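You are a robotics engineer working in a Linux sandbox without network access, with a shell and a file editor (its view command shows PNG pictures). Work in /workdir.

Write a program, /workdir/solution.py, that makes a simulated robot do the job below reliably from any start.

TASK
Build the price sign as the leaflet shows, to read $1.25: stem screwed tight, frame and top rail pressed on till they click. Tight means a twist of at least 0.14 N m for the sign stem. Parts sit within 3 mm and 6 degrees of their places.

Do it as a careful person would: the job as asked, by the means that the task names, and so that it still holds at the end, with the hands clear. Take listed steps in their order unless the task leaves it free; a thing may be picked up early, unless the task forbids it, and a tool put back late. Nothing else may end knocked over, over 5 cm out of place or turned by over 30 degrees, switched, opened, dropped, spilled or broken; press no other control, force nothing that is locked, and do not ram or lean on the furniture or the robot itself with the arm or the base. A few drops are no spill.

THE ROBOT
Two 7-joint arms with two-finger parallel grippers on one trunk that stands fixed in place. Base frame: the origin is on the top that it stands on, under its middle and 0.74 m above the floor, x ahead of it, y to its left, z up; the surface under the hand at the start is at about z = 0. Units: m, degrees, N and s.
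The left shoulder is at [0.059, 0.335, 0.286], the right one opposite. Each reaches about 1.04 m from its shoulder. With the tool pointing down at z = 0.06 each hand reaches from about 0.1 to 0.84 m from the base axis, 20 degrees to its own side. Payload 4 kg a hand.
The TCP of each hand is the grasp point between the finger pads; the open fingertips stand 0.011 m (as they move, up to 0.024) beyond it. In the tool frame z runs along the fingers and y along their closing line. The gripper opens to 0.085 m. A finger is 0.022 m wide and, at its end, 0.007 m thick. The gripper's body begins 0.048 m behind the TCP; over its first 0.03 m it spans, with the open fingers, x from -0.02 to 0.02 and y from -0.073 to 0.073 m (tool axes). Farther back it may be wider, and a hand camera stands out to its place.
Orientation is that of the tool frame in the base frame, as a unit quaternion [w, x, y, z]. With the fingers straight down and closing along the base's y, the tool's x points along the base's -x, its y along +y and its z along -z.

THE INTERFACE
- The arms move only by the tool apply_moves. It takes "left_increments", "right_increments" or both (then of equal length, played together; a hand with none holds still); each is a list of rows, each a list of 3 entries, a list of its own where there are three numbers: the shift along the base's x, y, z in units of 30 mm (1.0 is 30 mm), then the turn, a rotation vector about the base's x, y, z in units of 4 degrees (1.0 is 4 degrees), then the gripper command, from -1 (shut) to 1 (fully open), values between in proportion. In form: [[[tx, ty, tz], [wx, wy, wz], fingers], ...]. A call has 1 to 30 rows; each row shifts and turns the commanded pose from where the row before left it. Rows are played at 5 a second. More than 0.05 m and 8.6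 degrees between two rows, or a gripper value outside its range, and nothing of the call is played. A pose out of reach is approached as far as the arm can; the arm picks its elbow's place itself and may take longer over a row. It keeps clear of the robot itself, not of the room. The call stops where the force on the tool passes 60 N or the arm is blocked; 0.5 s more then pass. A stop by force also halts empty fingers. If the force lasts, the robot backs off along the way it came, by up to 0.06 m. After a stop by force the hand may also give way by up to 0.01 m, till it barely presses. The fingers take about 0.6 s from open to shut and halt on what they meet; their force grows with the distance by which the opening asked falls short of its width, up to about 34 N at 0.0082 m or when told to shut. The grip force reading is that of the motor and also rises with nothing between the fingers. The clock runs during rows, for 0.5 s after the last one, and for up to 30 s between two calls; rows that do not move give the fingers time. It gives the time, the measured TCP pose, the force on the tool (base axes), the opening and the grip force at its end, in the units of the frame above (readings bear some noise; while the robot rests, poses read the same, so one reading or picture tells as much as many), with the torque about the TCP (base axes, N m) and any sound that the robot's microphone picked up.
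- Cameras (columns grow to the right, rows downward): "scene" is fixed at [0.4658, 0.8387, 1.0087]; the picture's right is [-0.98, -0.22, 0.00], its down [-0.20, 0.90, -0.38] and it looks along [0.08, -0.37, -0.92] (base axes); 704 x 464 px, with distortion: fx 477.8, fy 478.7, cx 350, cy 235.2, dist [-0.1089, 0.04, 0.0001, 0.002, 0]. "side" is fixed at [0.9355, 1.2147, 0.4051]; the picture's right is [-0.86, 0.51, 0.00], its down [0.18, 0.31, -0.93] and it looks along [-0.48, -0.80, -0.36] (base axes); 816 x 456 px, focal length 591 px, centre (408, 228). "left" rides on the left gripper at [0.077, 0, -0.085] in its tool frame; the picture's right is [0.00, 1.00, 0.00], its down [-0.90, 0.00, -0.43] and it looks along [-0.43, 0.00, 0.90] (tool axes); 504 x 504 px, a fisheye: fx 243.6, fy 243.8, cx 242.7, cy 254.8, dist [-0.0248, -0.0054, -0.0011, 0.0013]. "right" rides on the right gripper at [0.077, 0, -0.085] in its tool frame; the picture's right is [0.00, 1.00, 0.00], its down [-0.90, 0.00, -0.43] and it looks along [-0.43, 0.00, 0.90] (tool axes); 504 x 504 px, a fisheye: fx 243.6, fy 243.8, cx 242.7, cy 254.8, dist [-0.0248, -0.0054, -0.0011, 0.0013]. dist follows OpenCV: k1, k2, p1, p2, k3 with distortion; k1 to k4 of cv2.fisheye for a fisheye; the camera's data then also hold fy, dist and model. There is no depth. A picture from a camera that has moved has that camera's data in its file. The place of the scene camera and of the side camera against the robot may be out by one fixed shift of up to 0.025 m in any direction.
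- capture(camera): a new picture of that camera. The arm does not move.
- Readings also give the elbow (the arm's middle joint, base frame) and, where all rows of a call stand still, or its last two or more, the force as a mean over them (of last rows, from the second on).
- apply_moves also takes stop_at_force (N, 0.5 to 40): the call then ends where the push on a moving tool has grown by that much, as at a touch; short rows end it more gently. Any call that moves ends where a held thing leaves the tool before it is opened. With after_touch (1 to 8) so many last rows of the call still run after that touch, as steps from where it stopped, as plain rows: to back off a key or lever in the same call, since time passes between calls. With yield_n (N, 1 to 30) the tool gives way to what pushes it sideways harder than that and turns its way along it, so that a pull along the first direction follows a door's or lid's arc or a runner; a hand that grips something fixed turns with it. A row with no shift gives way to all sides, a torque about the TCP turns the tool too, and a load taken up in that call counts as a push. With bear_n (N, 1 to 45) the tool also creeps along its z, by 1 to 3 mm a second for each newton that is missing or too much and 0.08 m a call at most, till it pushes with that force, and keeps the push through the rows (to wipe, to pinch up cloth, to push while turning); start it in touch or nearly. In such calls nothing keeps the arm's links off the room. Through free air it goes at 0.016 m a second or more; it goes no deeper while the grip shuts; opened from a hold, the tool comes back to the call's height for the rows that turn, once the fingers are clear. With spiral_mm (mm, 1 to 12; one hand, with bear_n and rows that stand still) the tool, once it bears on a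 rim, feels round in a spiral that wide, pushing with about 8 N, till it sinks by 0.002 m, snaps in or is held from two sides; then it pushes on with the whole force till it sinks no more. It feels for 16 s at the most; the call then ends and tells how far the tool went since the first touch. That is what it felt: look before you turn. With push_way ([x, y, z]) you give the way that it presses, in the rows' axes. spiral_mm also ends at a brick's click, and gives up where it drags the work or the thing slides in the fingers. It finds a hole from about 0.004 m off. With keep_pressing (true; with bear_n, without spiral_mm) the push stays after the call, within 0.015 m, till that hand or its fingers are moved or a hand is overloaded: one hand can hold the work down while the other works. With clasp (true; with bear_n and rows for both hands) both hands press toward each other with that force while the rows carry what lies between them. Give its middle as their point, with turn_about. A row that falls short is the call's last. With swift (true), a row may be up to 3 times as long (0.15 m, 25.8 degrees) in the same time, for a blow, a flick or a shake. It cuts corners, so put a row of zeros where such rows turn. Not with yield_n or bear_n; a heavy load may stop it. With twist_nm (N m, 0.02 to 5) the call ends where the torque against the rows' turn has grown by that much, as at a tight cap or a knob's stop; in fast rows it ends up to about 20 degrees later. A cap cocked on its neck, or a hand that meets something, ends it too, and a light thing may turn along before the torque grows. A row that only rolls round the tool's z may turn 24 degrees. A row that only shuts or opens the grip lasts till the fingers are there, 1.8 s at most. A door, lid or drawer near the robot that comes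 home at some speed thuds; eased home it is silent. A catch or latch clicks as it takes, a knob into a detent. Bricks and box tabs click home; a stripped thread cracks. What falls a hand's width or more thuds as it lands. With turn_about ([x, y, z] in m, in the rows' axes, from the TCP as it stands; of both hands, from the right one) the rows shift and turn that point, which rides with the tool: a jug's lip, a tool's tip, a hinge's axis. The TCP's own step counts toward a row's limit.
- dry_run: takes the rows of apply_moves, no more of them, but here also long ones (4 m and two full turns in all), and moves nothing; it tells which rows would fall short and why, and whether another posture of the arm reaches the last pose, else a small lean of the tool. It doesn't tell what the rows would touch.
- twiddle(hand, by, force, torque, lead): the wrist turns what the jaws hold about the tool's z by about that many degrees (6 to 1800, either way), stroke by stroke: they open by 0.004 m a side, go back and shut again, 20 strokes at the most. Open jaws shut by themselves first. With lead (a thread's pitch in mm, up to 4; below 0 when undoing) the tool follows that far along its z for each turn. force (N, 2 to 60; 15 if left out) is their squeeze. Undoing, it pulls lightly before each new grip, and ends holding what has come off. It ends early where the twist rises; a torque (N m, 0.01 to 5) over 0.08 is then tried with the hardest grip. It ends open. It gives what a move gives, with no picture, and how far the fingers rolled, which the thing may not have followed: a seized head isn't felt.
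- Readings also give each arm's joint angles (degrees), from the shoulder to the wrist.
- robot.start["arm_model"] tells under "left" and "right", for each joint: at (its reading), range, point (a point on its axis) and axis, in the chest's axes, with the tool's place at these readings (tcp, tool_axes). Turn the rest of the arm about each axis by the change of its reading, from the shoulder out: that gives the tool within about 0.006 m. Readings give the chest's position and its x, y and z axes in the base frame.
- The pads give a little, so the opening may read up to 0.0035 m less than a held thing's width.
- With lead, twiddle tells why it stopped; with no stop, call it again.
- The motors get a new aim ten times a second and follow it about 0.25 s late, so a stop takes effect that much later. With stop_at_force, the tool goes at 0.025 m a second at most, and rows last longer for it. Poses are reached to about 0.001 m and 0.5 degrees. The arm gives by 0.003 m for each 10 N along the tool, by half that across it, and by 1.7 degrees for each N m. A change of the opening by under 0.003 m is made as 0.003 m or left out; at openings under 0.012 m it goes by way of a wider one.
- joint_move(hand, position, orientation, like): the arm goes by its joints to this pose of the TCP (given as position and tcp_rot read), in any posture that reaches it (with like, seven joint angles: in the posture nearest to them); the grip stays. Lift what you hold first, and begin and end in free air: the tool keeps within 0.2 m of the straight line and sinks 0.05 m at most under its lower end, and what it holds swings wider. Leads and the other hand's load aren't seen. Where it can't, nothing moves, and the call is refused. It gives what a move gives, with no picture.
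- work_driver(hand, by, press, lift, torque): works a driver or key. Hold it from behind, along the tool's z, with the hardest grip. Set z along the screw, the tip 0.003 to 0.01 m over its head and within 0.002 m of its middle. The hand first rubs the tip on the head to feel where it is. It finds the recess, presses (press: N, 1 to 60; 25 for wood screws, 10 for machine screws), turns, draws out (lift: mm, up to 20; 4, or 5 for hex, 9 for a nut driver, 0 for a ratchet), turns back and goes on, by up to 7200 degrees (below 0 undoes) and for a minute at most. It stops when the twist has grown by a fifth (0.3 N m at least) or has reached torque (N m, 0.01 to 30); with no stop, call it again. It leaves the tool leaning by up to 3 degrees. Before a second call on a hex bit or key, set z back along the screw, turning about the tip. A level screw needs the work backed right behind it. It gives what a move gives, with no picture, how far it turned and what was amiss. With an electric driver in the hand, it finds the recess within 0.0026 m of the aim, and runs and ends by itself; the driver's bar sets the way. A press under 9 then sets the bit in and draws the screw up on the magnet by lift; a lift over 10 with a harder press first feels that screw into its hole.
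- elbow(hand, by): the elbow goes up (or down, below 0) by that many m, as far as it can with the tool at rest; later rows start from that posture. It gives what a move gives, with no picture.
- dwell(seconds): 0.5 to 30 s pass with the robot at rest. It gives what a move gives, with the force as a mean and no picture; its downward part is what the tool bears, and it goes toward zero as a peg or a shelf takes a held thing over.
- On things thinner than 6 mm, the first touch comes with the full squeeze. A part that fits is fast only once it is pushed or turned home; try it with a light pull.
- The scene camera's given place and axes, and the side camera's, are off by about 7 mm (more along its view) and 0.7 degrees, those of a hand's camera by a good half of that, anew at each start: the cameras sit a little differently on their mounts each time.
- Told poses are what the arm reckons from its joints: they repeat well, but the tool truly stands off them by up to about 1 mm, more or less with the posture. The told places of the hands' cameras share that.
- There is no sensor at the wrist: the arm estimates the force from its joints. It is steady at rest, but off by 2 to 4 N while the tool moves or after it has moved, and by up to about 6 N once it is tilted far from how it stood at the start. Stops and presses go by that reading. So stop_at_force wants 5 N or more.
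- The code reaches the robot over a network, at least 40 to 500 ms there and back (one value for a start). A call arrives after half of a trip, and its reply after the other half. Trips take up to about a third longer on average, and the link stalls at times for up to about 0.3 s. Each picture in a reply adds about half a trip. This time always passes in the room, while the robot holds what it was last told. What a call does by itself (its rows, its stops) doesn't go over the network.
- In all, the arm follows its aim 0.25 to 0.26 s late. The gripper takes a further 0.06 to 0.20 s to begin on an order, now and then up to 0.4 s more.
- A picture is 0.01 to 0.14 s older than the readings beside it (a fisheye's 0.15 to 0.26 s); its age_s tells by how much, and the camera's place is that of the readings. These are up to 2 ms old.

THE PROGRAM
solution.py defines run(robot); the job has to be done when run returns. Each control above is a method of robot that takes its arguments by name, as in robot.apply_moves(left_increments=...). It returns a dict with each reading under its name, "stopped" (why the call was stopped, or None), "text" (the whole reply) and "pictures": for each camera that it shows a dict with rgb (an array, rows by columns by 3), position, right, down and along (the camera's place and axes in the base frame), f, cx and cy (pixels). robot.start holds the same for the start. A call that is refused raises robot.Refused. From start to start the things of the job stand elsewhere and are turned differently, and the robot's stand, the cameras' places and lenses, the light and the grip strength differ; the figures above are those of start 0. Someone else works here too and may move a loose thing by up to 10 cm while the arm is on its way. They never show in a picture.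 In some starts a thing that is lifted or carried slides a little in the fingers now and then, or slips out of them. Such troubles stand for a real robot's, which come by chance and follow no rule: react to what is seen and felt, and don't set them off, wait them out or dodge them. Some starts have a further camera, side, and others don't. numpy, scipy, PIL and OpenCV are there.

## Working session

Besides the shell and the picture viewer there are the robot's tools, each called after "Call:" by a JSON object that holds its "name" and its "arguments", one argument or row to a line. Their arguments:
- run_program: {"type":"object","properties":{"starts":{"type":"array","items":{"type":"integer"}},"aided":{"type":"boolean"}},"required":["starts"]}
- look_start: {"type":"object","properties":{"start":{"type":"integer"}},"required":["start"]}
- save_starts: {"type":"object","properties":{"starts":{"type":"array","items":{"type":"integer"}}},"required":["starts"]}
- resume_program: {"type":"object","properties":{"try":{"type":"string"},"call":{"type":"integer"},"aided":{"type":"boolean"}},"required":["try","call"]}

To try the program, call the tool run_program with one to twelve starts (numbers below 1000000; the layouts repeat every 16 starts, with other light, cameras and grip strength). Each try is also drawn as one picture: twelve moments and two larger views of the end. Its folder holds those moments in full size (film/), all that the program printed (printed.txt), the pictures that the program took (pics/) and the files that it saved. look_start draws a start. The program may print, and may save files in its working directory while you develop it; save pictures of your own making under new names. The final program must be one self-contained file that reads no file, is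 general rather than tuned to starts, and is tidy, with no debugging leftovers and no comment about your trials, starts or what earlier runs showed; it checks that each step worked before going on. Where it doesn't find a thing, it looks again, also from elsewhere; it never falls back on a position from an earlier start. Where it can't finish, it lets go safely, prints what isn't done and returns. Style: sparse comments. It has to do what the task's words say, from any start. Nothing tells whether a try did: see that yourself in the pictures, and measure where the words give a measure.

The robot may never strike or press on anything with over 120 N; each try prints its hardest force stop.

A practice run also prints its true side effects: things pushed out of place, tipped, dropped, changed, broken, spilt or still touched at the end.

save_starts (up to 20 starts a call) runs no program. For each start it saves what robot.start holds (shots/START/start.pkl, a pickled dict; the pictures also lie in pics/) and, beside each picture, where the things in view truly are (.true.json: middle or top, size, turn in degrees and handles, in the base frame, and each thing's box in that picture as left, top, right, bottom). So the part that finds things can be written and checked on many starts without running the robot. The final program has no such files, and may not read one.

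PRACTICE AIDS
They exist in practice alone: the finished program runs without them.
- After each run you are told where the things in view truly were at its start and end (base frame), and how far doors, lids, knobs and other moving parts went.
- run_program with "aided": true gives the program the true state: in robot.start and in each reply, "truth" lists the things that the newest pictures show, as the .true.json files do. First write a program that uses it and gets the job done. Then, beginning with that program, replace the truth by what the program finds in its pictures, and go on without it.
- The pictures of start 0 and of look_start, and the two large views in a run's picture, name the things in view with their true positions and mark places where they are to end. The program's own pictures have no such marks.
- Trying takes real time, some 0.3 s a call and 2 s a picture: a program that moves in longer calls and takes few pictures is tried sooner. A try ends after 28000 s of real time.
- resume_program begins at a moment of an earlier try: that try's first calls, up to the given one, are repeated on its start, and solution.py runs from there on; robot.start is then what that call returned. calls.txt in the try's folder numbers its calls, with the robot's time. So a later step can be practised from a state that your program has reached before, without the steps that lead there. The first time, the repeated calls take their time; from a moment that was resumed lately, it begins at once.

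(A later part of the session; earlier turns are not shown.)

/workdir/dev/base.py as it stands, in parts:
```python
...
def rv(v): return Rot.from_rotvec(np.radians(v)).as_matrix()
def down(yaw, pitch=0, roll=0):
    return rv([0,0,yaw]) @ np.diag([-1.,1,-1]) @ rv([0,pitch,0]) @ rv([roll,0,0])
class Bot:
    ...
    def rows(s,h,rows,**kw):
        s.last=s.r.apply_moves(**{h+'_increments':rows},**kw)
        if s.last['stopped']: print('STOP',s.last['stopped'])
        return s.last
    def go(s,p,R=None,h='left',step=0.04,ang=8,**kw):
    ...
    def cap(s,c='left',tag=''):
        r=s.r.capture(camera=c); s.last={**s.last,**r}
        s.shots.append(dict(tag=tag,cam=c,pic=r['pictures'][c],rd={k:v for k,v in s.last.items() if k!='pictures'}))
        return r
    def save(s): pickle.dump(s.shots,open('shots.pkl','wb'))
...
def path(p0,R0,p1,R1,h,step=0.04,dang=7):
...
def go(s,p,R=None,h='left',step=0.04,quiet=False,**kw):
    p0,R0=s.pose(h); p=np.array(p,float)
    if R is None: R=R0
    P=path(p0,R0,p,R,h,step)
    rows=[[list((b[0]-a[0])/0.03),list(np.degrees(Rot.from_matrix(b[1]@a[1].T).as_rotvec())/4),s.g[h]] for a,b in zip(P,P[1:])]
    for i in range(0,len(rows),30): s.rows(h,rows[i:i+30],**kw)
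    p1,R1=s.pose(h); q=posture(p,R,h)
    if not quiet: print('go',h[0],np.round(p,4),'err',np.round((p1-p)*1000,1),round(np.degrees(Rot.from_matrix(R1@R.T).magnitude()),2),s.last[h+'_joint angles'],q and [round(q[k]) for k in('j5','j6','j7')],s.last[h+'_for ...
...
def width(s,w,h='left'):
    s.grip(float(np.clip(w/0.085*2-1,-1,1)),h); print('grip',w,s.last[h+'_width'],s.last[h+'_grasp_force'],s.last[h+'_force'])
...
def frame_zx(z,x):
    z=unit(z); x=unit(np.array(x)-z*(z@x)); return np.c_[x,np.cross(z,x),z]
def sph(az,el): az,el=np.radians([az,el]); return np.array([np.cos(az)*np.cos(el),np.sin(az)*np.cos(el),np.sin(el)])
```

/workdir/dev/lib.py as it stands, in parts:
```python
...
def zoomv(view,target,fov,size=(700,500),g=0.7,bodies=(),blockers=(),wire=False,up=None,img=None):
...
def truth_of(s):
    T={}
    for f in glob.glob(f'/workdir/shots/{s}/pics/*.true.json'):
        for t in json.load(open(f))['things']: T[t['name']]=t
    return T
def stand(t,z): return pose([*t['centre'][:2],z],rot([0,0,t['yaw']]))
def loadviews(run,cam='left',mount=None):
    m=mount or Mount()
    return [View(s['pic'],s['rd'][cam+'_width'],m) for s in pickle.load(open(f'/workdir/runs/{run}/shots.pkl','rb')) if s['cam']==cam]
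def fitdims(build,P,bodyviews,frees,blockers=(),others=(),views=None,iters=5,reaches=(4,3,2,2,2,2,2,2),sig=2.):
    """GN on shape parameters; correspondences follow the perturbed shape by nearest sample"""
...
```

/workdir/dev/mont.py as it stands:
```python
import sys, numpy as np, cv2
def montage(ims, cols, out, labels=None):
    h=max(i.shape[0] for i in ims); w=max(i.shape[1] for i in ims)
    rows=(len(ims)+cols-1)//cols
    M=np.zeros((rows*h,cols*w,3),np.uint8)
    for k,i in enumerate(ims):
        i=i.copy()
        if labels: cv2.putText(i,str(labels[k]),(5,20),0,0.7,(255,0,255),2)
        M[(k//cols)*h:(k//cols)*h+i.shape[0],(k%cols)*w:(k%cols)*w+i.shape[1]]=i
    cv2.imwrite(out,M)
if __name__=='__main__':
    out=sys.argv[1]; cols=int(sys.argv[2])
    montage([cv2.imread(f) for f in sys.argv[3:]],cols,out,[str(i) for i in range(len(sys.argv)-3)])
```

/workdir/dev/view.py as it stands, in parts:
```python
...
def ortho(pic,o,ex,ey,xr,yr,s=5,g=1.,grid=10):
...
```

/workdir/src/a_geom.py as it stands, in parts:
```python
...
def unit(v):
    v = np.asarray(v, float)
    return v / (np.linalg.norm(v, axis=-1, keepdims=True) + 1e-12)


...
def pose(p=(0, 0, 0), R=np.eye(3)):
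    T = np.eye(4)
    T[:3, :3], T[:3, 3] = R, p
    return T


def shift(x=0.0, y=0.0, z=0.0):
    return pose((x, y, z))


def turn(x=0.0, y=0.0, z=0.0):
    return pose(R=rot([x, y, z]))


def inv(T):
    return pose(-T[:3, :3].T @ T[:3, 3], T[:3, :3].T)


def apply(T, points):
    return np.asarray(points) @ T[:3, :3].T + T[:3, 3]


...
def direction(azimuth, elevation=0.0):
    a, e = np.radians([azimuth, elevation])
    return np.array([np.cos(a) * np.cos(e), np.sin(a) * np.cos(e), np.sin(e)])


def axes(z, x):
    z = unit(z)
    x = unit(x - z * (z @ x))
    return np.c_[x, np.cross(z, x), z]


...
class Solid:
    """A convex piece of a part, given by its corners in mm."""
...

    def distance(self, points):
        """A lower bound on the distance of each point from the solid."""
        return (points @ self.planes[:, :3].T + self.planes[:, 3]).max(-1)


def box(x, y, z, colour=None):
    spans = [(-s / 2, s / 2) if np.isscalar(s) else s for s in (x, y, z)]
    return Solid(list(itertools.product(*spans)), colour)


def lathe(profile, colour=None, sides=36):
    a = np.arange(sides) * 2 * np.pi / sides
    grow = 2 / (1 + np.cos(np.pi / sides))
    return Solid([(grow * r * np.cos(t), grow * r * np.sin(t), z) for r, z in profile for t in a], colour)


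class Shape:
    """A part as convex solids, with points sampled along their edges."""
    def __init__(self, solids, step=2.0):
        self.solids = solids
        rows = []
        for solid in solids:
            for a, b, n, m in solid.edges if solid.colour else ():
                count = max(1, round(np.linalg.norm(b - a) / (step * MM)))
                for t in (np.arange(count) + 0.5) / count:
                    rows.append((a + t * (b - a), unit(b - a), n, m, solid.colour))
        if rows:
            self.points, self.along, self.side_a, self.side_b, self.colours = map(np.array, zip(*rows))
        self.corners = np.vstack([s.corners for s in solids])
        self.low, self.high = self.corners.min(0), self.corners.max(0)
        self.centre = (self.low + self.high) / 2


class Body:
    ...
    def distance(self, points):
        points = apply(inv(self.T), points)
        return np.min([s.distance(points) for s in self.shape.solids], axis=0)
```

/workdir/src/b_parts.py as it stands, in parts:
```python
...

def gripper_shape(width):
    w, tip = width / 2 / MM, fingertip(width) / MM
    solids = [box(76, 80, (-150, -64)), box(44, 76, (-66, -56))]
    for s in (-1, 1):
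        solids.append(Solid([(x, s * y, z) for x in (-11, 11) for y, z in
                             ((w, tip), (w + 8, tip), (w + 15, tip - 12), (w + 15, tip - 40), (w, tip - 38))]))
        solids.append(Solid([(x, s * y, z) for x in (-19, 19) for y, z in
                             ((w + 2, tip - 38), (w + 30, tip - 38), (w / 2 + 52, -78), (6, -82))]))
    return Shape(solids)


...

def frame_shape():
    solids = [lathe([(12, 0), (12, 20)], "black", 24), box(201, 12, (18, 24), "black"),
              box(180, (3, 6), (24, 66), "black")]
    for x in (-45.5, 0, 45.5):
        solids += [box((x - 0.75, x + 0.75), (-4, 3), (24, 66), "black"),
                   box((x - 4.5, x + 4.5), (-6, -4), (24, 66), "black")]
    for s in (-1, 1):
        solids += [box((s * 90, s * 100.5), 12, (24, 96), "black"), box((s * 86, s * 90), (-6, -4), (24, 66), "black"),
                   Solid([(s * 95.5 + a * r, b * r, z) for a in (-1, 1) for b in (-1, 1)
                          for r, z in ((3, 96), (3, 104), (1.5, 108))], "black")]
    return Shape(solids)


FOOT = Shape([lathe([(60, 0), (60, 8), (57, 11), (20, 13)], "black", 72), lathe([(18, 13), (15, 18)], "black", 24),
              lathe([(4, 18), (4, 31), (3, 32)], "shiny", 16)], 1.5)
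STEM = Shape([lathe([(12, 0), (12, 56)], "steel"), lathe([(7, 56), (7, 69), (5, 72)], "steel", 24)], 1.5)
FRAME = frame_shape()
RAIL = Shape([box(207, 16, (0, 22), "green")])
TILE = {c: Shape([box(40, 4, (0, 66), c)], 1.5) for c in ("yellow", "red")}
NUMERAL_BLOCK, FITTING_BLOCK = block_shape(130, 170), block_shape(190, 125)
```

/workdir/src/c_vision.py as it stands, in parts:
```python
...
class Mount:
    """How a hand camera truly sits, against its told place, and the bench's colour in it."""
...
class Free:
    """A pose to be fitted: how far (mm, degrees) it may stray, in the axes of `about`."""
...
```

View /workdir/dev/m.png

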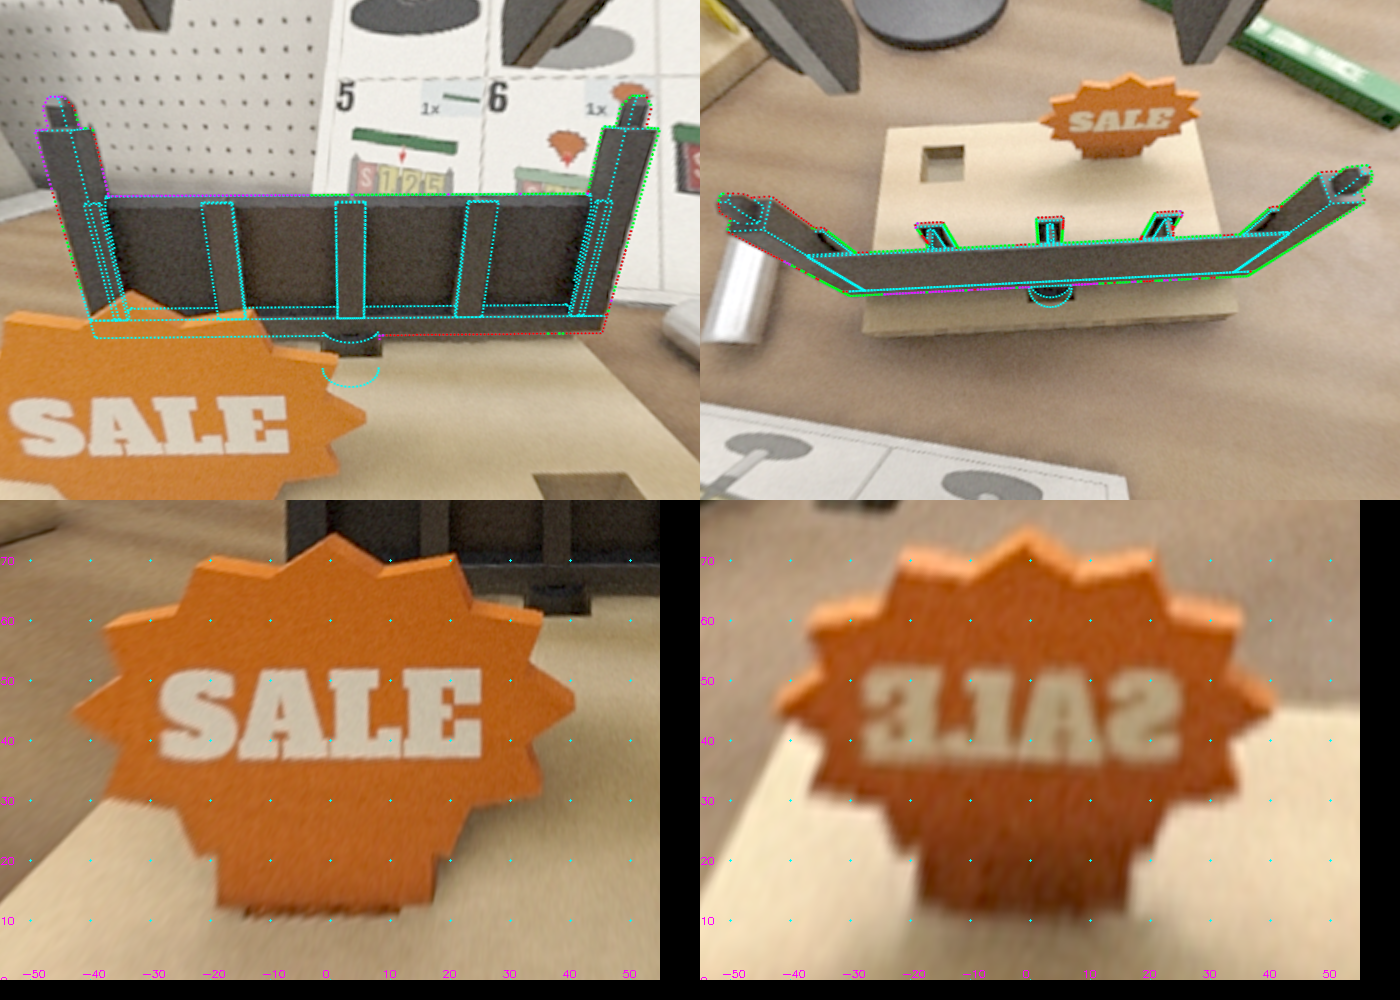

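```bash
cd /workdir && python3 - <<'EOF'
import re
s=open('src/b_parts.py').read()
a=s.index('def frame_shape'); b=s.index('FOOT =')
s=s[:a]+'''def frame_shape():
    solids = [lathe([(12, 0), (12, 21)], "black", 24), box(201, 11.5, (20, 28), "black"),
              Solid([(x, y, z) for x in (-90, 90) for y, z in ((3, 28), (5.75, 28), (5.75, 74), (5, 74), (3, 69))], "black")]
    for x in (-45.5, 0, 45.5):
        solids += [box((x - 1, x + 1), (-4, 3), (28, 72), "black"), box((x - 5, x + 5), (-5.75, -4), (28, 74), "black")]
    for s in (-1, 1):
        solids += [box((s * 89.5, s * 100.5), 11.5, (28, 98), "black"),
                   box((s * 86, s * 91), (-5.75, -4), (28, 74), "black"),
                   Solid([(s * 95 + a * r, b * r, z) for a in (-1, 1) for b in (-1, 1)
                          for r, z in ((3, 97), (3, 104.5), (1.4, 108))], "black")]
    return Shape(solids)


def flash_shape():
    star = [(42 * k * np.cos(a), 45 + 28 * k * np.sin(a))
            for a, k in zip(np.radians(np.arange(0, 360, 15)), itertools.cycle((1, 0.82)))]
    plates = [star[1::2]] + [[star[i - 1], star[i], star[i + 1], (0, 45)] for i in range(0, 24, 2)]
    return Shape([Solid([(x, y, z) for x, z in plate for y in (-1.5, 1.5)], "orange") for plate in plates]
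                 + [box(36, 3, (12, 30), "orange"), box(24, 3, (0, 13), "orange")], 1.5)


'''+s[b:]
s=s.replace('FRAME = frame_shape()','FRAME, FLASH = frame_shape(), flash_shape()')
open('src/b_parts.py','w').write(s)
EOF
cat > dev/t3.py <<'EOF'
from lib import *
T=truth_of(0); m=Mount(); V2=loadviews('002_start0',mount=m); V6=loadviews('006_start0',mount=m); V7=loadviews('007_start0',mount=m)
V=V2+V6[2:5]+V7[:1]
fb=Body('fb',FITTING_BLOCK,stand(T['sign frame'],0)@shift(y=-0.04)); nb=Body('nb',NUMERAL_BLOCK,stand(T['numeral block'],0))
fr=Body('fr',FRAME,stand(T['sign frame'],0.005)); ft=Body('ft',FOOT,stand(T['sign foot'],0)); fl=Body('fl',FLASH,stand(T['sale flash'],0.007))
tiles=[Body(n,TILE['red' if 'dollar' in n else 'yellow'],stand(t,0.005)) for n,t in T.items() if 'tile' in n]
rail=Body('rail',RAIL,stand(T['top rail'],0.008)@turn(x=-90)@shift(z=-0.011))
B=[fb,nb,fr,fl,rail,ft]+tiles
F=[Free(m,[4,4,4,.5,.5,.5],np.eye(4))]+[Free(b,[2,2,.5,0,0,2]) for b in B]
t=time.time(); print(fit(B,V,F,[],(14,10,6,4,3)),time.time()-t)
F+=[Free(v,[.2,.2,.2,.05,.05,.05],np.eye(4),'slip') for v in V]
print({k:round(v,2) for k,v in fit(B,V,F,[],(3,2,2)).items()})
for f in F: print(getattr(f.owners[0],'name',''),f.value,f.doubt)
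for t in tiles: print(t.name,(inv(nb.T)@t.T)[:3,3]*1000)
def build(p): return Shape([lathe([(p['r0'],0),(p['r1'], p['z1']), (p['r2'], p['z2']), (20, p['z3'])], "black", 72), lathe([(18, 13), (15, p['zb'])], "black", 24),
              lathe([(p['rs'], p['zb']), (p['rs'], p['zs']-1), (p['rs']-1, p['zs'])], "shiny", 16)], 1.5)
fitdims(build,dict(r0=60,r1=60,z1=8,r2=57,z2=11,z3=13,zb=18,rs=4,zs=32),[(ft,V)],[F[6]],B,iters=6)
def build(p): return Shape([box(p['x'],p['y'],(0,p['z']),'green')])
fitdims(build,dict(x=207,y=16,z=22),[(rail,V)],[F[5]],B,iters=4)
ims=[zoomv(V6[i],ft.centre,f,bodies=[ft],wire=True,g=0.6) for i,f in ((2,85),(2,30))]
a=direction(78); st=Body('st',STEM,pose(np.array(T['sign stem']['centre'])-a*0.036,axes(a,UP)))
def build(p): return Shape([lathe([(p['r'], 0), (p['r'], p['z1'])], "steel"), lathe([(p['r2'], p['z1']-1), (p['r2'], p['z2']), (p['r3'], p['z3'])], "steel", 24)], 1.5)
fitdims(build,dict(r=12,z1=56,r2=7,z2=69,r3=5,z3=72),[(st,V2+V7[:2]+V6[:1])],[Free(st,[2,2,0,0,0,3])],B,iters=6)
ims+=[zoomv(v,st.centre,50,bodies=[st],wire=True,g=0.8) for v in (V6[0],V7[1])]
montage(ims,2,'dev/m.png')
pickle.dump(m.T,open('dev/c0.pkl','wb'))
EOF
python3 dev/t3.py | sed 's/np.float64//g'
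```

```text
{'fb': (0.8692380056444027), 'nb': (0.8768873403019745), 'fr': (0.8169140800719749), 'fl': (0.6949152542372882), 'rail': (0.7480653482373173), 'ft': (0.8698758931929297), 'dollar tile': (0.9009009009009009), 'numeral one tile': (0.9776357827476039), 'numeral two tile': (0.9305019305019305), 'numeral five tile': (0.9418282548476454), 'numeral nine tile': (0.8043478260869565), 'numeral seven tile': (0.9364161849710982)} 4.4714555740356445
{'fb': (0.93), 'nb': (0.87), 'fr': (0.85), 'fl': (0.73), 'rail': (0.89), 'ft': (0.87), 'dollar tile': (0.89), 'numeral one tile': (0.98), 'numeral two tile': (0.95), 'numeral five tile': (0.93), 'numeral nine tile': (0.81), 'numeral seven tile': (0.94)}
 [-2.71 -2.74  6.39  0.07  0.01  0.39] [0.19 0.19 0.18 0.03 0.03 0.03]
fb [ 0.91  0.65  0.29 -0.36] [0.18 0.17 0.2  0.08]
nb [0.87 0.6  0.26 0.  ] [0.35 0.34 0.19 0.2 ]
fr [ 1.34  0.29 -0.04 -0.56] [0.17 0.17 0.21 0.06]
fl [ 1.31 -0.08  0.37 -0.34] [0.2  0.18 0.33 0.13]
rail [ 1.57  0.57 -0.87 -0.47] [0.19 0.22 0.25 0.06]
ft [ 1.32 -0.17  1.94 -0.17] [0.19 0.16 0.16 1.13]
dollar tile [ 0.31 -1.1  -0.26  0.12] [0.45 0.58 0.43 0.73]
numeral one tile [ 1.12 -1.02 -0.04  0.64] [0.27 0.36 0.22 0.35]
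numeral two tile [ 0.13 -1.73 -0.05  0.05] [0.36 0.54 0.26 0.53]
numeral five tile [ 0.09 -0.44  0.24  0.61] [0.35 0.44 0.37 0.64]
numeral nine tile [ 0.19 -1.14  0.07 -0.1 ] [0.52 0.92 0.41 0.91]
numeral seven tile [ 0.27 -0.35  0.17  0.7 ] [0.29 0.32 0.21 0.31]
 [-0.03  0.05  0.08 -0.03 -0.03  0.  ] [0.18 0.18 0.18 0.03 0.03 0.03]
 [ 0.12 -0.    0.11 -0.    0.04 -0.01] [0.17 0.16 0.15 0.04 0.04 0.03]
 [ 0.24  0.16  0.14 -0.04  0.07  0.03] [0.17 0.17 0.17 0.03 0.03 0.03]
 [ 0.04 -0.13 -0.15  0.05 -0.   -0.02] [0.15 0.15 0.14 0.04 0.03 0.03]
 [ 0.12  0.28  0.02 -0.04  0.04  0.03] [0.15 0.15 0.14 0.04 0.03 0.03]
 [ 0.14  0.21 -0.11 -0.03  0.03  0.01] [0.15 0.15 0.14 0.04 0.03 0.03]
 [ 0.02 -0.05 -0.07  0.03 -0.    0.02] [0.17 0.17 0.17 0.04 0.04 0.04]
 [-0.17 -0.32 -0.16  0.03 -0.06 -0.  ] [0.14 0.13 0.14 0.04 0.04 0.03]
 [-0.18 -0.11  0.1   0.   -0.01 -0.  ] [0.13 0.13 0.12 0.04 0.04 0.03]
 [-0.41 -0.19  0.11  0.04 -0.09 -0.05] [0.17 0.17 0.18 0.04 0.04 0.04]
 [ 0.12  0.09 -0.04 -0.02  0.01  0.01] [0.17 0.17 0.18 0.04 0.04 0.04]
dollar tile [36.95  0.68  4.49]
numeral one tile [-35.46  70.84   4.7 ]
numeral two tile [37.19 71.05  4.69]
numeral five tile [-35.19 -69.67   4.98]
numeral nine tile [ 37.39 -69.4    4.81]
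numeral seven tile [-35.7    0.42   4.92]
{'r0': ((59.93), 0.05), 'r1': ((59.81), 0.06), 'z1': ((8.45), 0.12), 'r2': ((57.79), 0.21), 'z2': ((10.54), 0.14), 'z3': ((13.0), 2.0), 'zb': ((18.76), 0.16), 'rs': ((3.44), 0.09), 'zs': ((30.75), 0.18)} rms 0.23139709147997709
{'x': ((207.51), 0.21), 'y': ((15.97), 0.23), 'z': ((21.83), 0.06)} rms 0.2730840562269633
{'r': ((11.77), 0.05), 'z1': ((55.31), 0.23), 'r2': ((6.07), 0.22), 'z2': ((69.67), 0.9), 'r3': ((5.61), 0.3), 'z3': ((70.83), 0.38)} rms 0.5216731564587506
```

View /workdir/dev/m.png

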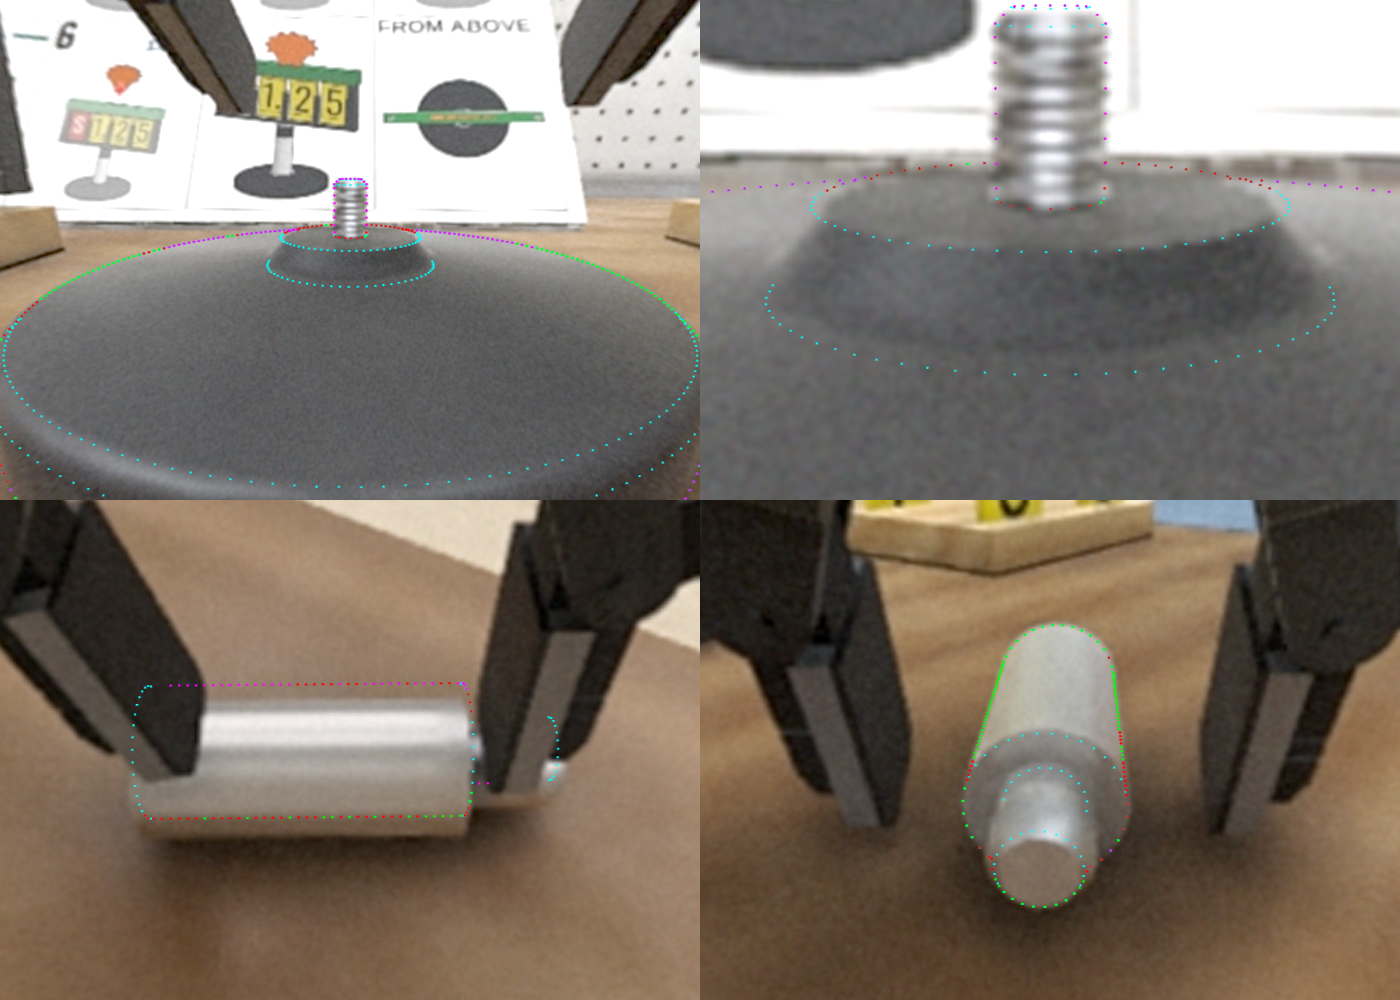

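```bash
cd /workdir && python3 - <<'EOF'
s=open('src/b_parts.py').read()
a=s.index('FOOT ='); b=s.index('STEM =')
s=s[:a]+'''FOOT = Shape([lathe([(60, 1.5), (59.9, 10.4), (57.8, 12.5), (17, 15.5)], "black", 72),
              lathe([(16.5, 15), (13.5, 20)], "black", 24), lathe([(3.6, 20), (3.6, 31), (2.7, 32)], "shiny", 16)], 1.5)
'''+s[b:]
s=s.replace('''    solids = [box(76, 80, (-150, -64)), box(44, 76, (-66, -56))]''','''    solids = [box(76, 80, (-150, -64)), box(44, 76, (-66, -56))]
    if whole:
        solids += [lathe([(50, -355), (50, -145)], sides=10), box((38, 105), 36, (-135, -85))]''').replace('def gripper_shape(width):','def gripper_shape(width, whole=False):')
s+='''LEAFLET = Shape([Solid([(x, y, z) for x in (-210, 210) for y, z in ((0, 1), (0.5, 1), (134, 265), (134.5, 265))], "white"),
                 Solid([(x, y, z) for x in (-208, 208) for y, z in ((2, 0), (135, 262), (195, 0))])], 6)
'''
open('src/b_parts.py','w').write(s)
s=open('src/a_geom.py').read()
s=s.replace('''        self.corners = np.vstack([s.corners for s in solids])
''','''        self.corners = np.vstack([s.corners for s in solids])
        self.skin = np.vstack([np.linspace(a, b, 2 + int(np.linalg.norm(b - a) / 0.008))
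                               for s in solids for a, b, _, _ in s.edges])
        self.skin = self.skin[np.unique(np.round(self.skin / 0.002), axis=0, return_index=True)[1]]
''')
a=s.index('    def distance(self, points):\n        points = apply')
s=s[:a]+'''    def distance(self, points, limit=0.03):
        """The least distance of the points from the body, or the limit if they are all farther."""
        points = apply(inv(self.T), points)
        points = points[((points > self.shape.low - limit) & (points < self.shape.high + limit)).all(1)]
        return min([limit] + [s.distance(points).min() for s in self.shape.solids if len(points)])

    def clearance(self, other, limit=0.03):
        if np.linalg.norm(self.centre - other.centre) > self.shape.radius + other.shape.radius + limit:
            return limit
        return other.distance(apply(self.T, self.shape.skin), self.distance(apply(other.T, other.shape.skin), limit))
'''
s=s.replace('''        self.centre = (self.low + self.high) / 2
''','''        self.centre, self.radius = (self.low + self.high) / 2, np.linalg.norm(self.high - self.low) / 2
''')
open('src/a_geom.py','w').write(s)
EOF
cat > dev/e3.py <<'EOF'
def run(robot):
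    b=Bot(robot)
    T={t['name']:t for t in robot.start['truth']}
    def truth(*ns):
        r=b.cap('scene'); t={t['name']:t for t in r['truth']}
        for n in ns: print('TRUE',{k:v for k,v in t.get(n,{}).items() if k!='box'})
        return t
    def show(r):
        b.last=r; print('  ',r['stopped'],'|',[l for l in r['text'].split('\n') if not l.startswith(('right','chest','left_elbow','left_tcp','left joints'))])
    b.go([0.45,0.5,0.25],down(-135))
    Rr=frame_zx(sph(70,-10),sph(70,80)); pr=np.array([0.33,0.10,0.25])
    Rr=frame_zx(sph(110,-25),sph(110,65)); pr=np.array([0.36,0.10,0.20])
    b.go(pr,Rr,'right')
    b.go([0.36,0.42,0.05],down(-180)); b.cap('right','hand'); b.go([0.36,0.42,0.15],down(-180)) if 0 else None
    b.save()
EOF
cat > dev/e3.py <<'EOF'
def run(robot):
    b=Bot(robot)
    T={t['name']:t for t in robot.start['truth']}
    def truth(*ns):
        r=b.cap('scene'); t={t['name']:t for t in r['truth']}
        for n in ns: print('TRUE',{k:v for k,v in t.get(n,{}).items() if k!='box'})
        return t
    def show(r):
        b.last=r; print('  ',r['stopped'],'|',[l for l in r['text'].split('\n') if not l.startswith(('right','chest','left_elbow','left_tcp','left joints'))])
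    b.go([0.45,0.5,0.25],down(-135))
    b.go([0.36,0.10,0.30],frame_zx(sph(110,-25),sph(110,65)),'right')
    b.go([0.38,0.42,0.12],down(-170)); b.cap('right','hand'); b.go([0.38,0.42,0.12],down(-80)); b.cap('right','hand')
    c=np.array(T['sign stem']['centre']); a=sph(T['sign stem']['yaw'],0); up=np.array([0,0,1.])
    z=unit(-a*np.sin(np.radians(40))-up*np.cos(np.radians(40)))
    R=frame_zx(z,a); p=c-z*0.016+a*0.006+[0,0,0.004]
    b.go([0.45,0.55,0.15],down(-110)); b.width(0.05)
    b.go(p-z*0.08,R); b.go(p,R); b.width(0.0); b.go(p+[0,0,0.08],R)
    S=np.c_[up,np.cross(a,up),a]; Rs=S.T@R; ps=S.T@(p-(c-a*0.036))
    N=rv([0,0,100]); site=np.array([0.52,0.56,0])
    b.go([0.5,0.56,0.15],down(-100))
    b.go(site+N@ps+[0,0,0.03],N@Rs); b.go(site+N@ps+[0,0,-0.004],N@Rs,stop_at_force=6); show(b.last)
    b.width(0.05); p,R=b.pose(); b.go(p-R[:,2]*0.06,R); b.go(site+[0,0,0.13],down(-135))
    t=truth('sign stem'); c=np.array(t['sign stem']['centre'])
    b.go([c[0],c[1],0.09],down(-135)); b.go([c[0],c[1],0.052],down(-135)); b.cap(tag='standing'); b.width(0); b.go([c[0],c[1],0.095],down(-135))
    f=np.array(T['sign foot']['centre']); b.go([f[0],f[1],0.09],down(-135)); b.cap(tag='over')
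    truth('sign stem')
    b.rows('left',[[[0,0,0],[0,0,0],-1]]*5,bear_n=8,spiral_mm=4); show(b.last)
    truth('sign stem','sign foot')
    b.save()
    for k in range(3):
        show(robot.twiddle(hand='left',by=720,force=15,torque=0.2,lead=1.25))
        truth('sign stem','sign foot')
    b.cap(tag='end')
    b.save()
EOF
cat dev/base.py dev/e3.py > solution.py
```

```text
(no output)
```

Call:
{"name": "run_program", "arguments": {
  "starts": [0],
  "aided": true
}}

```text
start 0: the program ran to its end; ended at 188 s after 36 calls; force stops 0; side effects: none; picture: runs/008_start0/film.png
truly, at the start (base frame, m): sign foot middle [0.603, 0.432, 0.016], turned 150.0 degrees; sale flash middle [0.745, 0.639, 0.044], turned -129.0 degrees; dollar tile middle [0.444, 0.249, 0.038], turned -137.0 degrees; numeral one tile middle [0.544, 0.247, 0.038], turned -137.0 degrees; numeral two tile middle [0.492, 0.198, 0.038], turned -137.0 degrees; numeral five tile middle [0.449, 0.349, 0.038], turned -137.0 degrees; sign stem middle [0.471, 0.576, 0.012], turned 78.0 degrees; sign frame middle [0.778, 0.56, 0.059], turned -129.0 degrees; top rail middle [0.633, 0.716, 0.008], turned -96.0 degrees; numeral nine tile middle [0.396, 0.3, 0.038], turned -137.0 degrees; numeral block middle [0.47, 0.273, 0.01], turned -137.0 degrees; numeral seven tile middle [0.497, 0.298, 0.038], turned -137.0 degrees; orange t-shirt middle [0.089, 0.135, 0.035], its own corners (two of the hem, then the upper outer ends) [[0.007, 0.193, 0.002], [0.052, 0.114, 0.001], [0.088, 0.036, 0.001], [0.12, 0.222, 0.001]], the middle of its top edge [0.185, 0.094, 0.01], 22% lying open
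truly, at the end (base frame, m): sign foot middle [0.603, 0.431, 0.016], turned 144.0 degrees; sale flash middle [0.745, 0.639, 0.044], turned -129.0 degrees; dollar tile middle [0.444, 0.249, 0.038], turned -137.0 degrees; numeral one tile middle [0.544, 0.247, 0.038], turned -137.0 degrees; numeral two tile middle [0.492, 0.198, 0.038], turned -137.0 degrees; numeral five tile middle [0.449, 0.349, 0.038], turned -137.0 degrees; sign stem middle [0.603, 0.431, 0.056], turned 98.0 degrees; sign frame middle [0.778, 0.56, 0.059], turned -129.0 degrees; top rail middle [0.633, 0.716, 0.008], turned -96.0 degrees; numeral seven tile middle [0.497, 0.298, 0.038], turned -137.0 degrees; numeral block middle [0.47, 0.273, 0.01], turned -137.0 degrees; fitting block middle [0.747, 0.586, 0.01], turned -129.0 degrees; leaflet middle [0.821, 0.353, 0.133], turned -133.0 degrees; numeral nine tile middle [0.396, 0.3, 0.038], turned -137.0 degrees; orange t-shirt middle [0.089, 0.135, 0.035], its own corners (two of the hem, then the upper outer ends) [[0.007, 0.193, 0.002], [0.052, 0.114, 0.001], [0.088, 0.036, 0.001], [0.12, 0.222, 0.001]], the middle of its top edge [0.185, 0.094, 0.01], 22% lying open
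ears again, or is held from two sides; the commanded pose is now the measured one']
TRUE {'name': 'sign stem', 'centre': [0.603, 0.432, 0.061], 'size': [0.024, 0.024, 0.072], 'yaw': 101.0, 'tilt': 0, 'foot_top_z': [0.025, 0.097]}
TRUE {'name': 'sign foot', 'centre': [0.603, 0.432, 0.016], 'size': [0.12, 0.12, 0.032], 'yaw': 150.0, 'tilt': 0, 'foot_top_z': [0.0, 0.032]}
   None | ['t: 109.5', 'left_position: [0.6041, 0.4318, 0.0754]', 'left_force: [-0.5, -1.5, -0.8]', 'left_mean force: [-0.46, -1.54, -0.78]', 'left_moment: [0.1, -0.14, 0.03]', 'left_width: 0.0355', 'left_grasp_force: 0.1', 'left_joint angles: [-29.7, 51.4, -35.6, 81.5, 33.2, 56.6, 121.1]', 'stops so far: 1', 'fingers rolled: 720.0', 'strokes: 5']
TRUE {'name': 'sign stem', 'centre': [0.603, 0.432, 0.059], 'size': [0.024, 0.024, 0.072], 'yaw': 100.0, 'tilt': 0, 'foot_top_z': [0.023, 0.095]}
TRUE {'name': 'sign foot', 'centre': [0.603, 0.432, 0.016], 'size': [0.12, 0.12, 0.032], 'yaw': 150.0, 'tilt': 0, 'foot_top_z': [0.0, 0.032]}
   the twist at the wrist rose to the torque asked for | ['t: 174.6', 'left_position: [0.6036, 0.4317, 0.0748]', 'left_force: [-1.1, -2.2, -0.1]', 'left_mean force: [-0.98, -2.16, -0.19]', 'left_moment: [0.26, -0.28, -0.09]', 'left_width: 0.036', 'left_grasp_force: 0.1', 'left_joint angles: [-19.8, 47.5, -16.4, 81.4, 15.2, 52.9, 63.5]', 'stops so far: 1', 'fingers rolled: 682.0', 'strokes: 6', 'stopped: the twist at the wrist rose to the torque asked for']
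TRUE {'name': 'sign stem', 'centre': [0.603, 0.432, 0.056], 'size': [0.024, 0.024, 0.072], 'yaw': 102.0, 'tilt': 0, 'foot_top_z': [0.02, 0.092]}
TRUE {'name': 'sign foot', 'centre': [0.603, 0.432, 0.016], 'size': [0.12, 0.12, 0.032], 'yaw': 149.0, 'tilt': 0, 'foot_top_z': [0.0, 0.032]}
   the twist at the wrist rose to the torque asked for | ['t: 186.8', 'left_position: [0.6037, 0.4315, 0.0747]', 'left_force: [-1.6, -1.4, 0.2]', 'left_mean force: [-1.58, -1.38, 0.2]', 'left_moment: [0.15, -0.31, 0.11]', 'left_width: 0.0352', 'left_grasp_force: 0.1', 'left_joint angles: [-20.4, 47.8, -17.5, 81.1, 16.1, 53.3, 66.9]', 'stops so far: 1', 'fingers rolled: 2.0', 'strokes: 2', 'stopped: the twist at the wrist rose to the torque asked for']
TRUE {'name': 'sign stem', 'centre': [0.603, 0.431, 0.056], 'size': [0.024, 0.024, 0.072], 'yaw': 98.0, 'tilt': 0, 'foot_top_z': [0.02, 0.092]}
TRUE {'name': 'sign foot', 'centre': [0.603, 0.431, 0.016], 'size': [0.12, 0.12, 0.032], 'yaw': 144.0, 'tilt': 0, 'foot_top_z': [0.0, 0.032]}
```

```bash
cd /workdir && head -30 runs/008_start0/printed.txt | cut -c1-420 | grep -v "^go" ; cat > dev/t4.py <<'EOF'
from lib import *
S=pickle.load(open('runs/008_start0/shots.pkl','rb'))
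V=loadviews('008_start0','right')
ims=[]
for v,s in zip(V,S):
    q=s['rd']['left_tcp_rot']; T=pose(s['rd']['left_position'],Rotation.from_quat([*q[1:],q[0]]).as_matrix())
    im=zoomv(v,apply(T,[0,0,-0.12]),85,(560,560))
    sh=gripper_shape(0.085,True); eye=v.T[:3,3]; a=unit(apply(T,[0,0,-0.12])-eye); r=unit(np.cross(a,UP)); d=np.cross(a,r); f=280/np.tan(np.radians(42.5))
    P=apply(T,sh.skin)-eye
    for p in np.c_[P@r,P@d]/(P@a)[:,None]*f+280: cv2.circle(im,(int(p[0]),int(p[1])),1,(0,255,0),-1)
    ims.append(im)
montage(ims,2,'dev/m.png')
EOF
python3 dev/t4.py
```

```text
STOP stopped in row 12 (right hand): the arm was blocked; the commanded pose is now the measured one
grip 0.05 0.0503 0.1 [-0.7, -1.2, -1.5]
grip 0.0 0.024 33.9 [-1.7, -1.6, -1.5]
STOP stopped in row 1 (left hand): the force on the tool changed by as much as was asked; the commanded pose now lies on the row's line, as far along as the tool got
   stopped in row 1 (left hand): the force on the tool changed by as much as was asked; the commanded pose now lies on the row's line, as far along as the tool got | ['t: 35.8', 'left_position: [0.5176, 0.5756, 0.0532]', 'left_force: [-1.7, -1.2, -1.3]', 'left_moment: [-0.2, -0.44, 0.3]', 'left_width: 0.024', 'left_grasp_force: 34.2', 'left_joint angles: [-66.1, 75.2, -44.3, 60.0, 1.3, 81.1, 119.6]', 'stops so far: 1
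grip 0.05 0.0496 0.2 [-1.4, -0.8, -1.7]
TRUE {'name': 'sign stem', 'centre': [0.519, 0.56, 0.036], 'size': [0.024, 0.024, 0.072], 'yaw': 102.0, 'tilt': 0, 'foot_top_z': [0.0, 0.072]}
grip 0 0.024 34.0 [-0.8, -1.2, 0.4]
TRUE {'name': 'sign stem', 'centre': [0.603, 0.434, 0.074], 'size': [0.024, 0.024, 0.072], 'yaw': 101.0, 'tilt': 0, 'foot_top_z': [0.038, 0.11]}
STOP stopped in row 5 (left hand): it sank and bears again, or is held from two sides; the commanded pose is now the measured one
   stopped in row 5 (left hand): it sank and bears again, or is held from two sides; the commanded pose is now the measured one | ['t: 60.6', 'left_position: [0.6026, 0.43, 0.0775]', 'left_force: [-1.1, 0.3, -0.4]', 'left_mean force: [-3.32, 0.39, 5.88]', 'left_moment: [-0.02, 0.0, -0.02]', 'left_width: 0.024', 'left_grasp_force: 33.9', 'left_joint angles: [-7.6, 45.9, 5.0, 81.7, -4.1, 52.5, -31.6]', 'the left tool w
TRUE {'name': 'sign stem', 'centre': [0.603, 0.432, 0.061], 'size': [0.024, 0.024, 0.072], 'yaw': 101.0, 'tilt': 0, 'foot_top_z': [0.025, 0.097]}
TRUE {'name': 'sign foot', 'centre': [0.603, 0.432, 0.016], 'size': [0.12, 0.12, 0.032], 'yaw': 150.0, 'tilt': 0, 'foot_top_z': [0.0, 0.032]}
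```

View /workdir/dev/m.png

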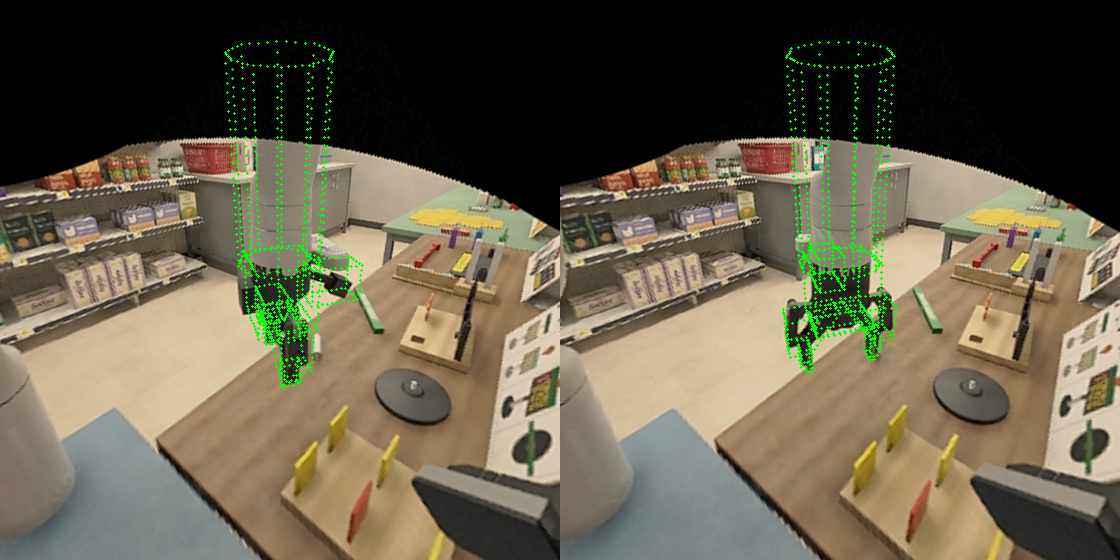

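```bash
cd /workdir && head -4 runs/008_start0/printed.txt | cut -c1-250; grep "left tool w" runs/008_start0/printed.txt | cut -c400-; cat runs/008_start0/calls.txt | tail -12; python3 -c "
import pickle
S=pickle.load(open('runs/008_start0/shots.pkl','rb')); print({k:v for k,v in S[0]['rd'].items() if k.startswith('right')})"; ls runs/008_start0/film; python3 dev/mont.py dev/m.png 2 runs/008_start0/film/$(ls runs/008_start0/film | head -2 | tail -1)
```

```text
go l [0.45 0.5  0.25] err [ 0.2 -0.4 -0.3] 0.48 [-23.0, 19.0, 0.7, 94.4, 0.0, 66.7, -21.1] [0, 67, -22] [-0.7, -0.8, -1.3]
STOP stopped in row 12 (right hand): the arm was blocked; the commanded pose is now the measured one
go r [0.36 0.1  0.3 ] err [-1.5 -9.3 -4.3] 23.16 [24.6, 23.7, -4.4, 100.0, -55.4, 62.2, 128.7] [74, 70, -132] [0.0, -1.0, -0.1]
go l [0.38 0.42 0.12] err [-0.9 -0.1  0.6] 0.17 [-22.0, 20.2, -7.6, 123.1, 4.3, 36.8, 1.5] [0, 37, 5] [-0.6, 0.0, -0.9]
6]', 'the left tool went since the first touch: [-0.0005, -0.0023, -0.007]', 'stops so far: 1', 'stopped in row 5 (left hand): it sank and bears again, or is held from two sides; the commanded pose is now the measured one']
25 51.8 s apply_moves
26 52.2 s capture
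27 52.8 s capture
28 60.6 s apply_moves
29 61.0 s capture
30 109.5 s twiddle
31 109.8 s capture
32 174.6 s twiddle
33 175.0 s capture
34 186.8 s twiddle
35 187.2 s capture
36 187.8 s capture
{'right_position': [0.3582, 0.0909, 0.2958], 'right_tcp_rot': [-0.303, 0.404, 0.815, 0.285], 'right_force': [0.0, -1.0, -0.2], 'right_moment': [0.46, -0.35, 0.16], 'right_width': 0.0852, 'right_grasp_force': 0.0, 'right_joint angles': [24.6, 23.7, -4.4, 100.0, -55.4, 62.2, 128.7], 'right_elbow': [0.2151, -0.2649, 0.6711]}
00_0s.png
01_14s.png
02_20s.png
03_33s.png
04_44s.png
05_50s.png
06_61s.png
07_61s.png
08_110s.png
09_175s.png
10_187s.png
11_188s.png
```

View /workdir/runs/008_start0/film.png

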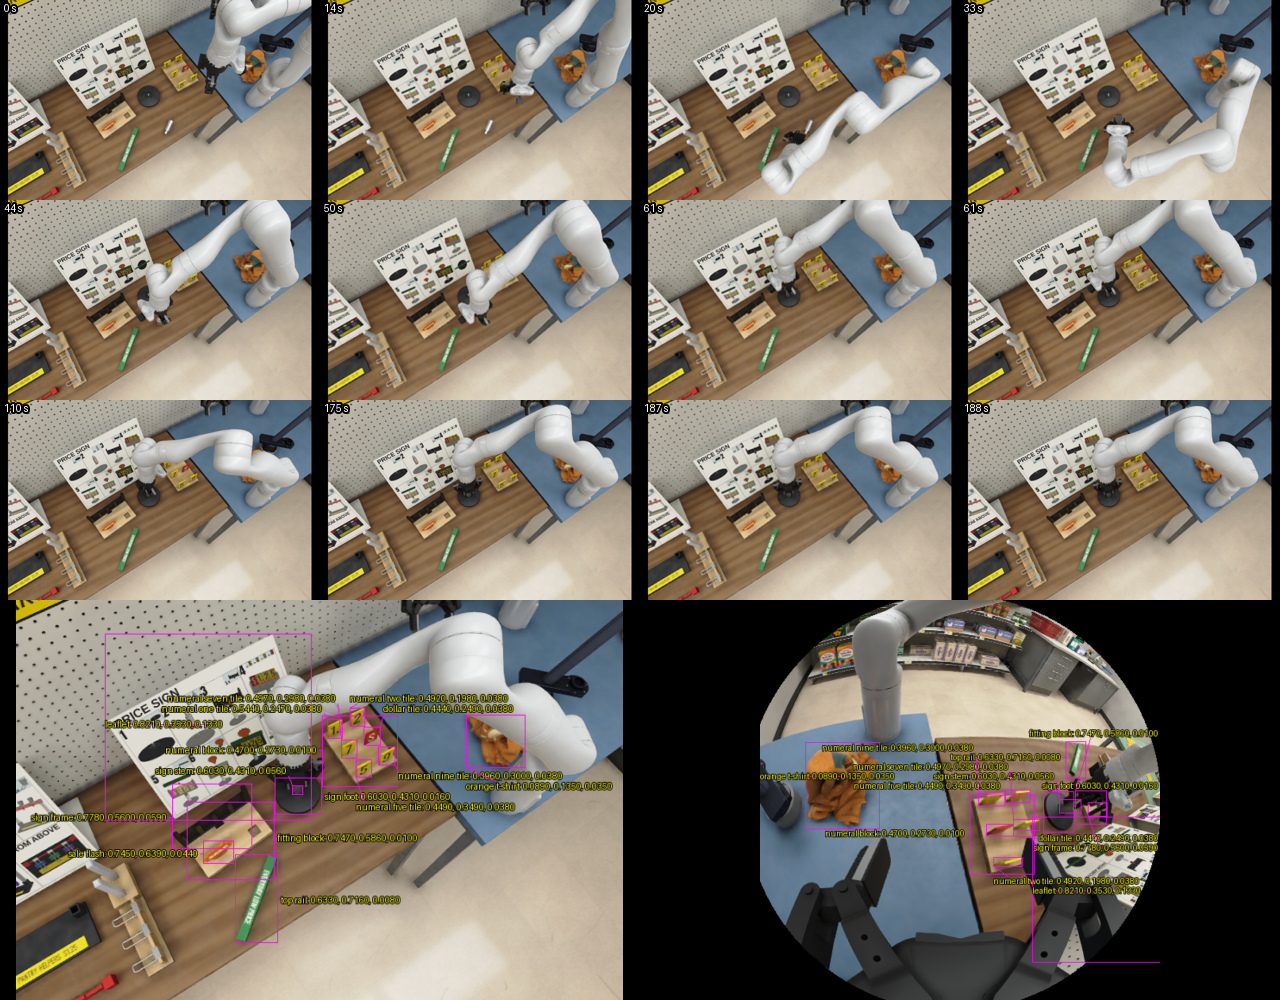

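```bash
cd /workdir && cat > dev/t5.py <<'EOF'
import sys; sys.path.insert(0,'dev')
from view import *; from mont import montage
ims=[]
for s in (0,1,3,5,9,12,13,14,15):
    p=pickle.load(open(f'shots/{s}/start.pkl','rb'))['pictures']['scene']
    ims.append(ortho(p,[0,0,0],[.7071,.7071,0],[-.7071,.7071,0],(0,1400),(-600,350),0.33,1,100))
montage(ims,3,'dev/m.png',(0,1,3,5,9,12,13,14,15))
EOF
python3 dev/t5.py
```

```text
(no output)
```

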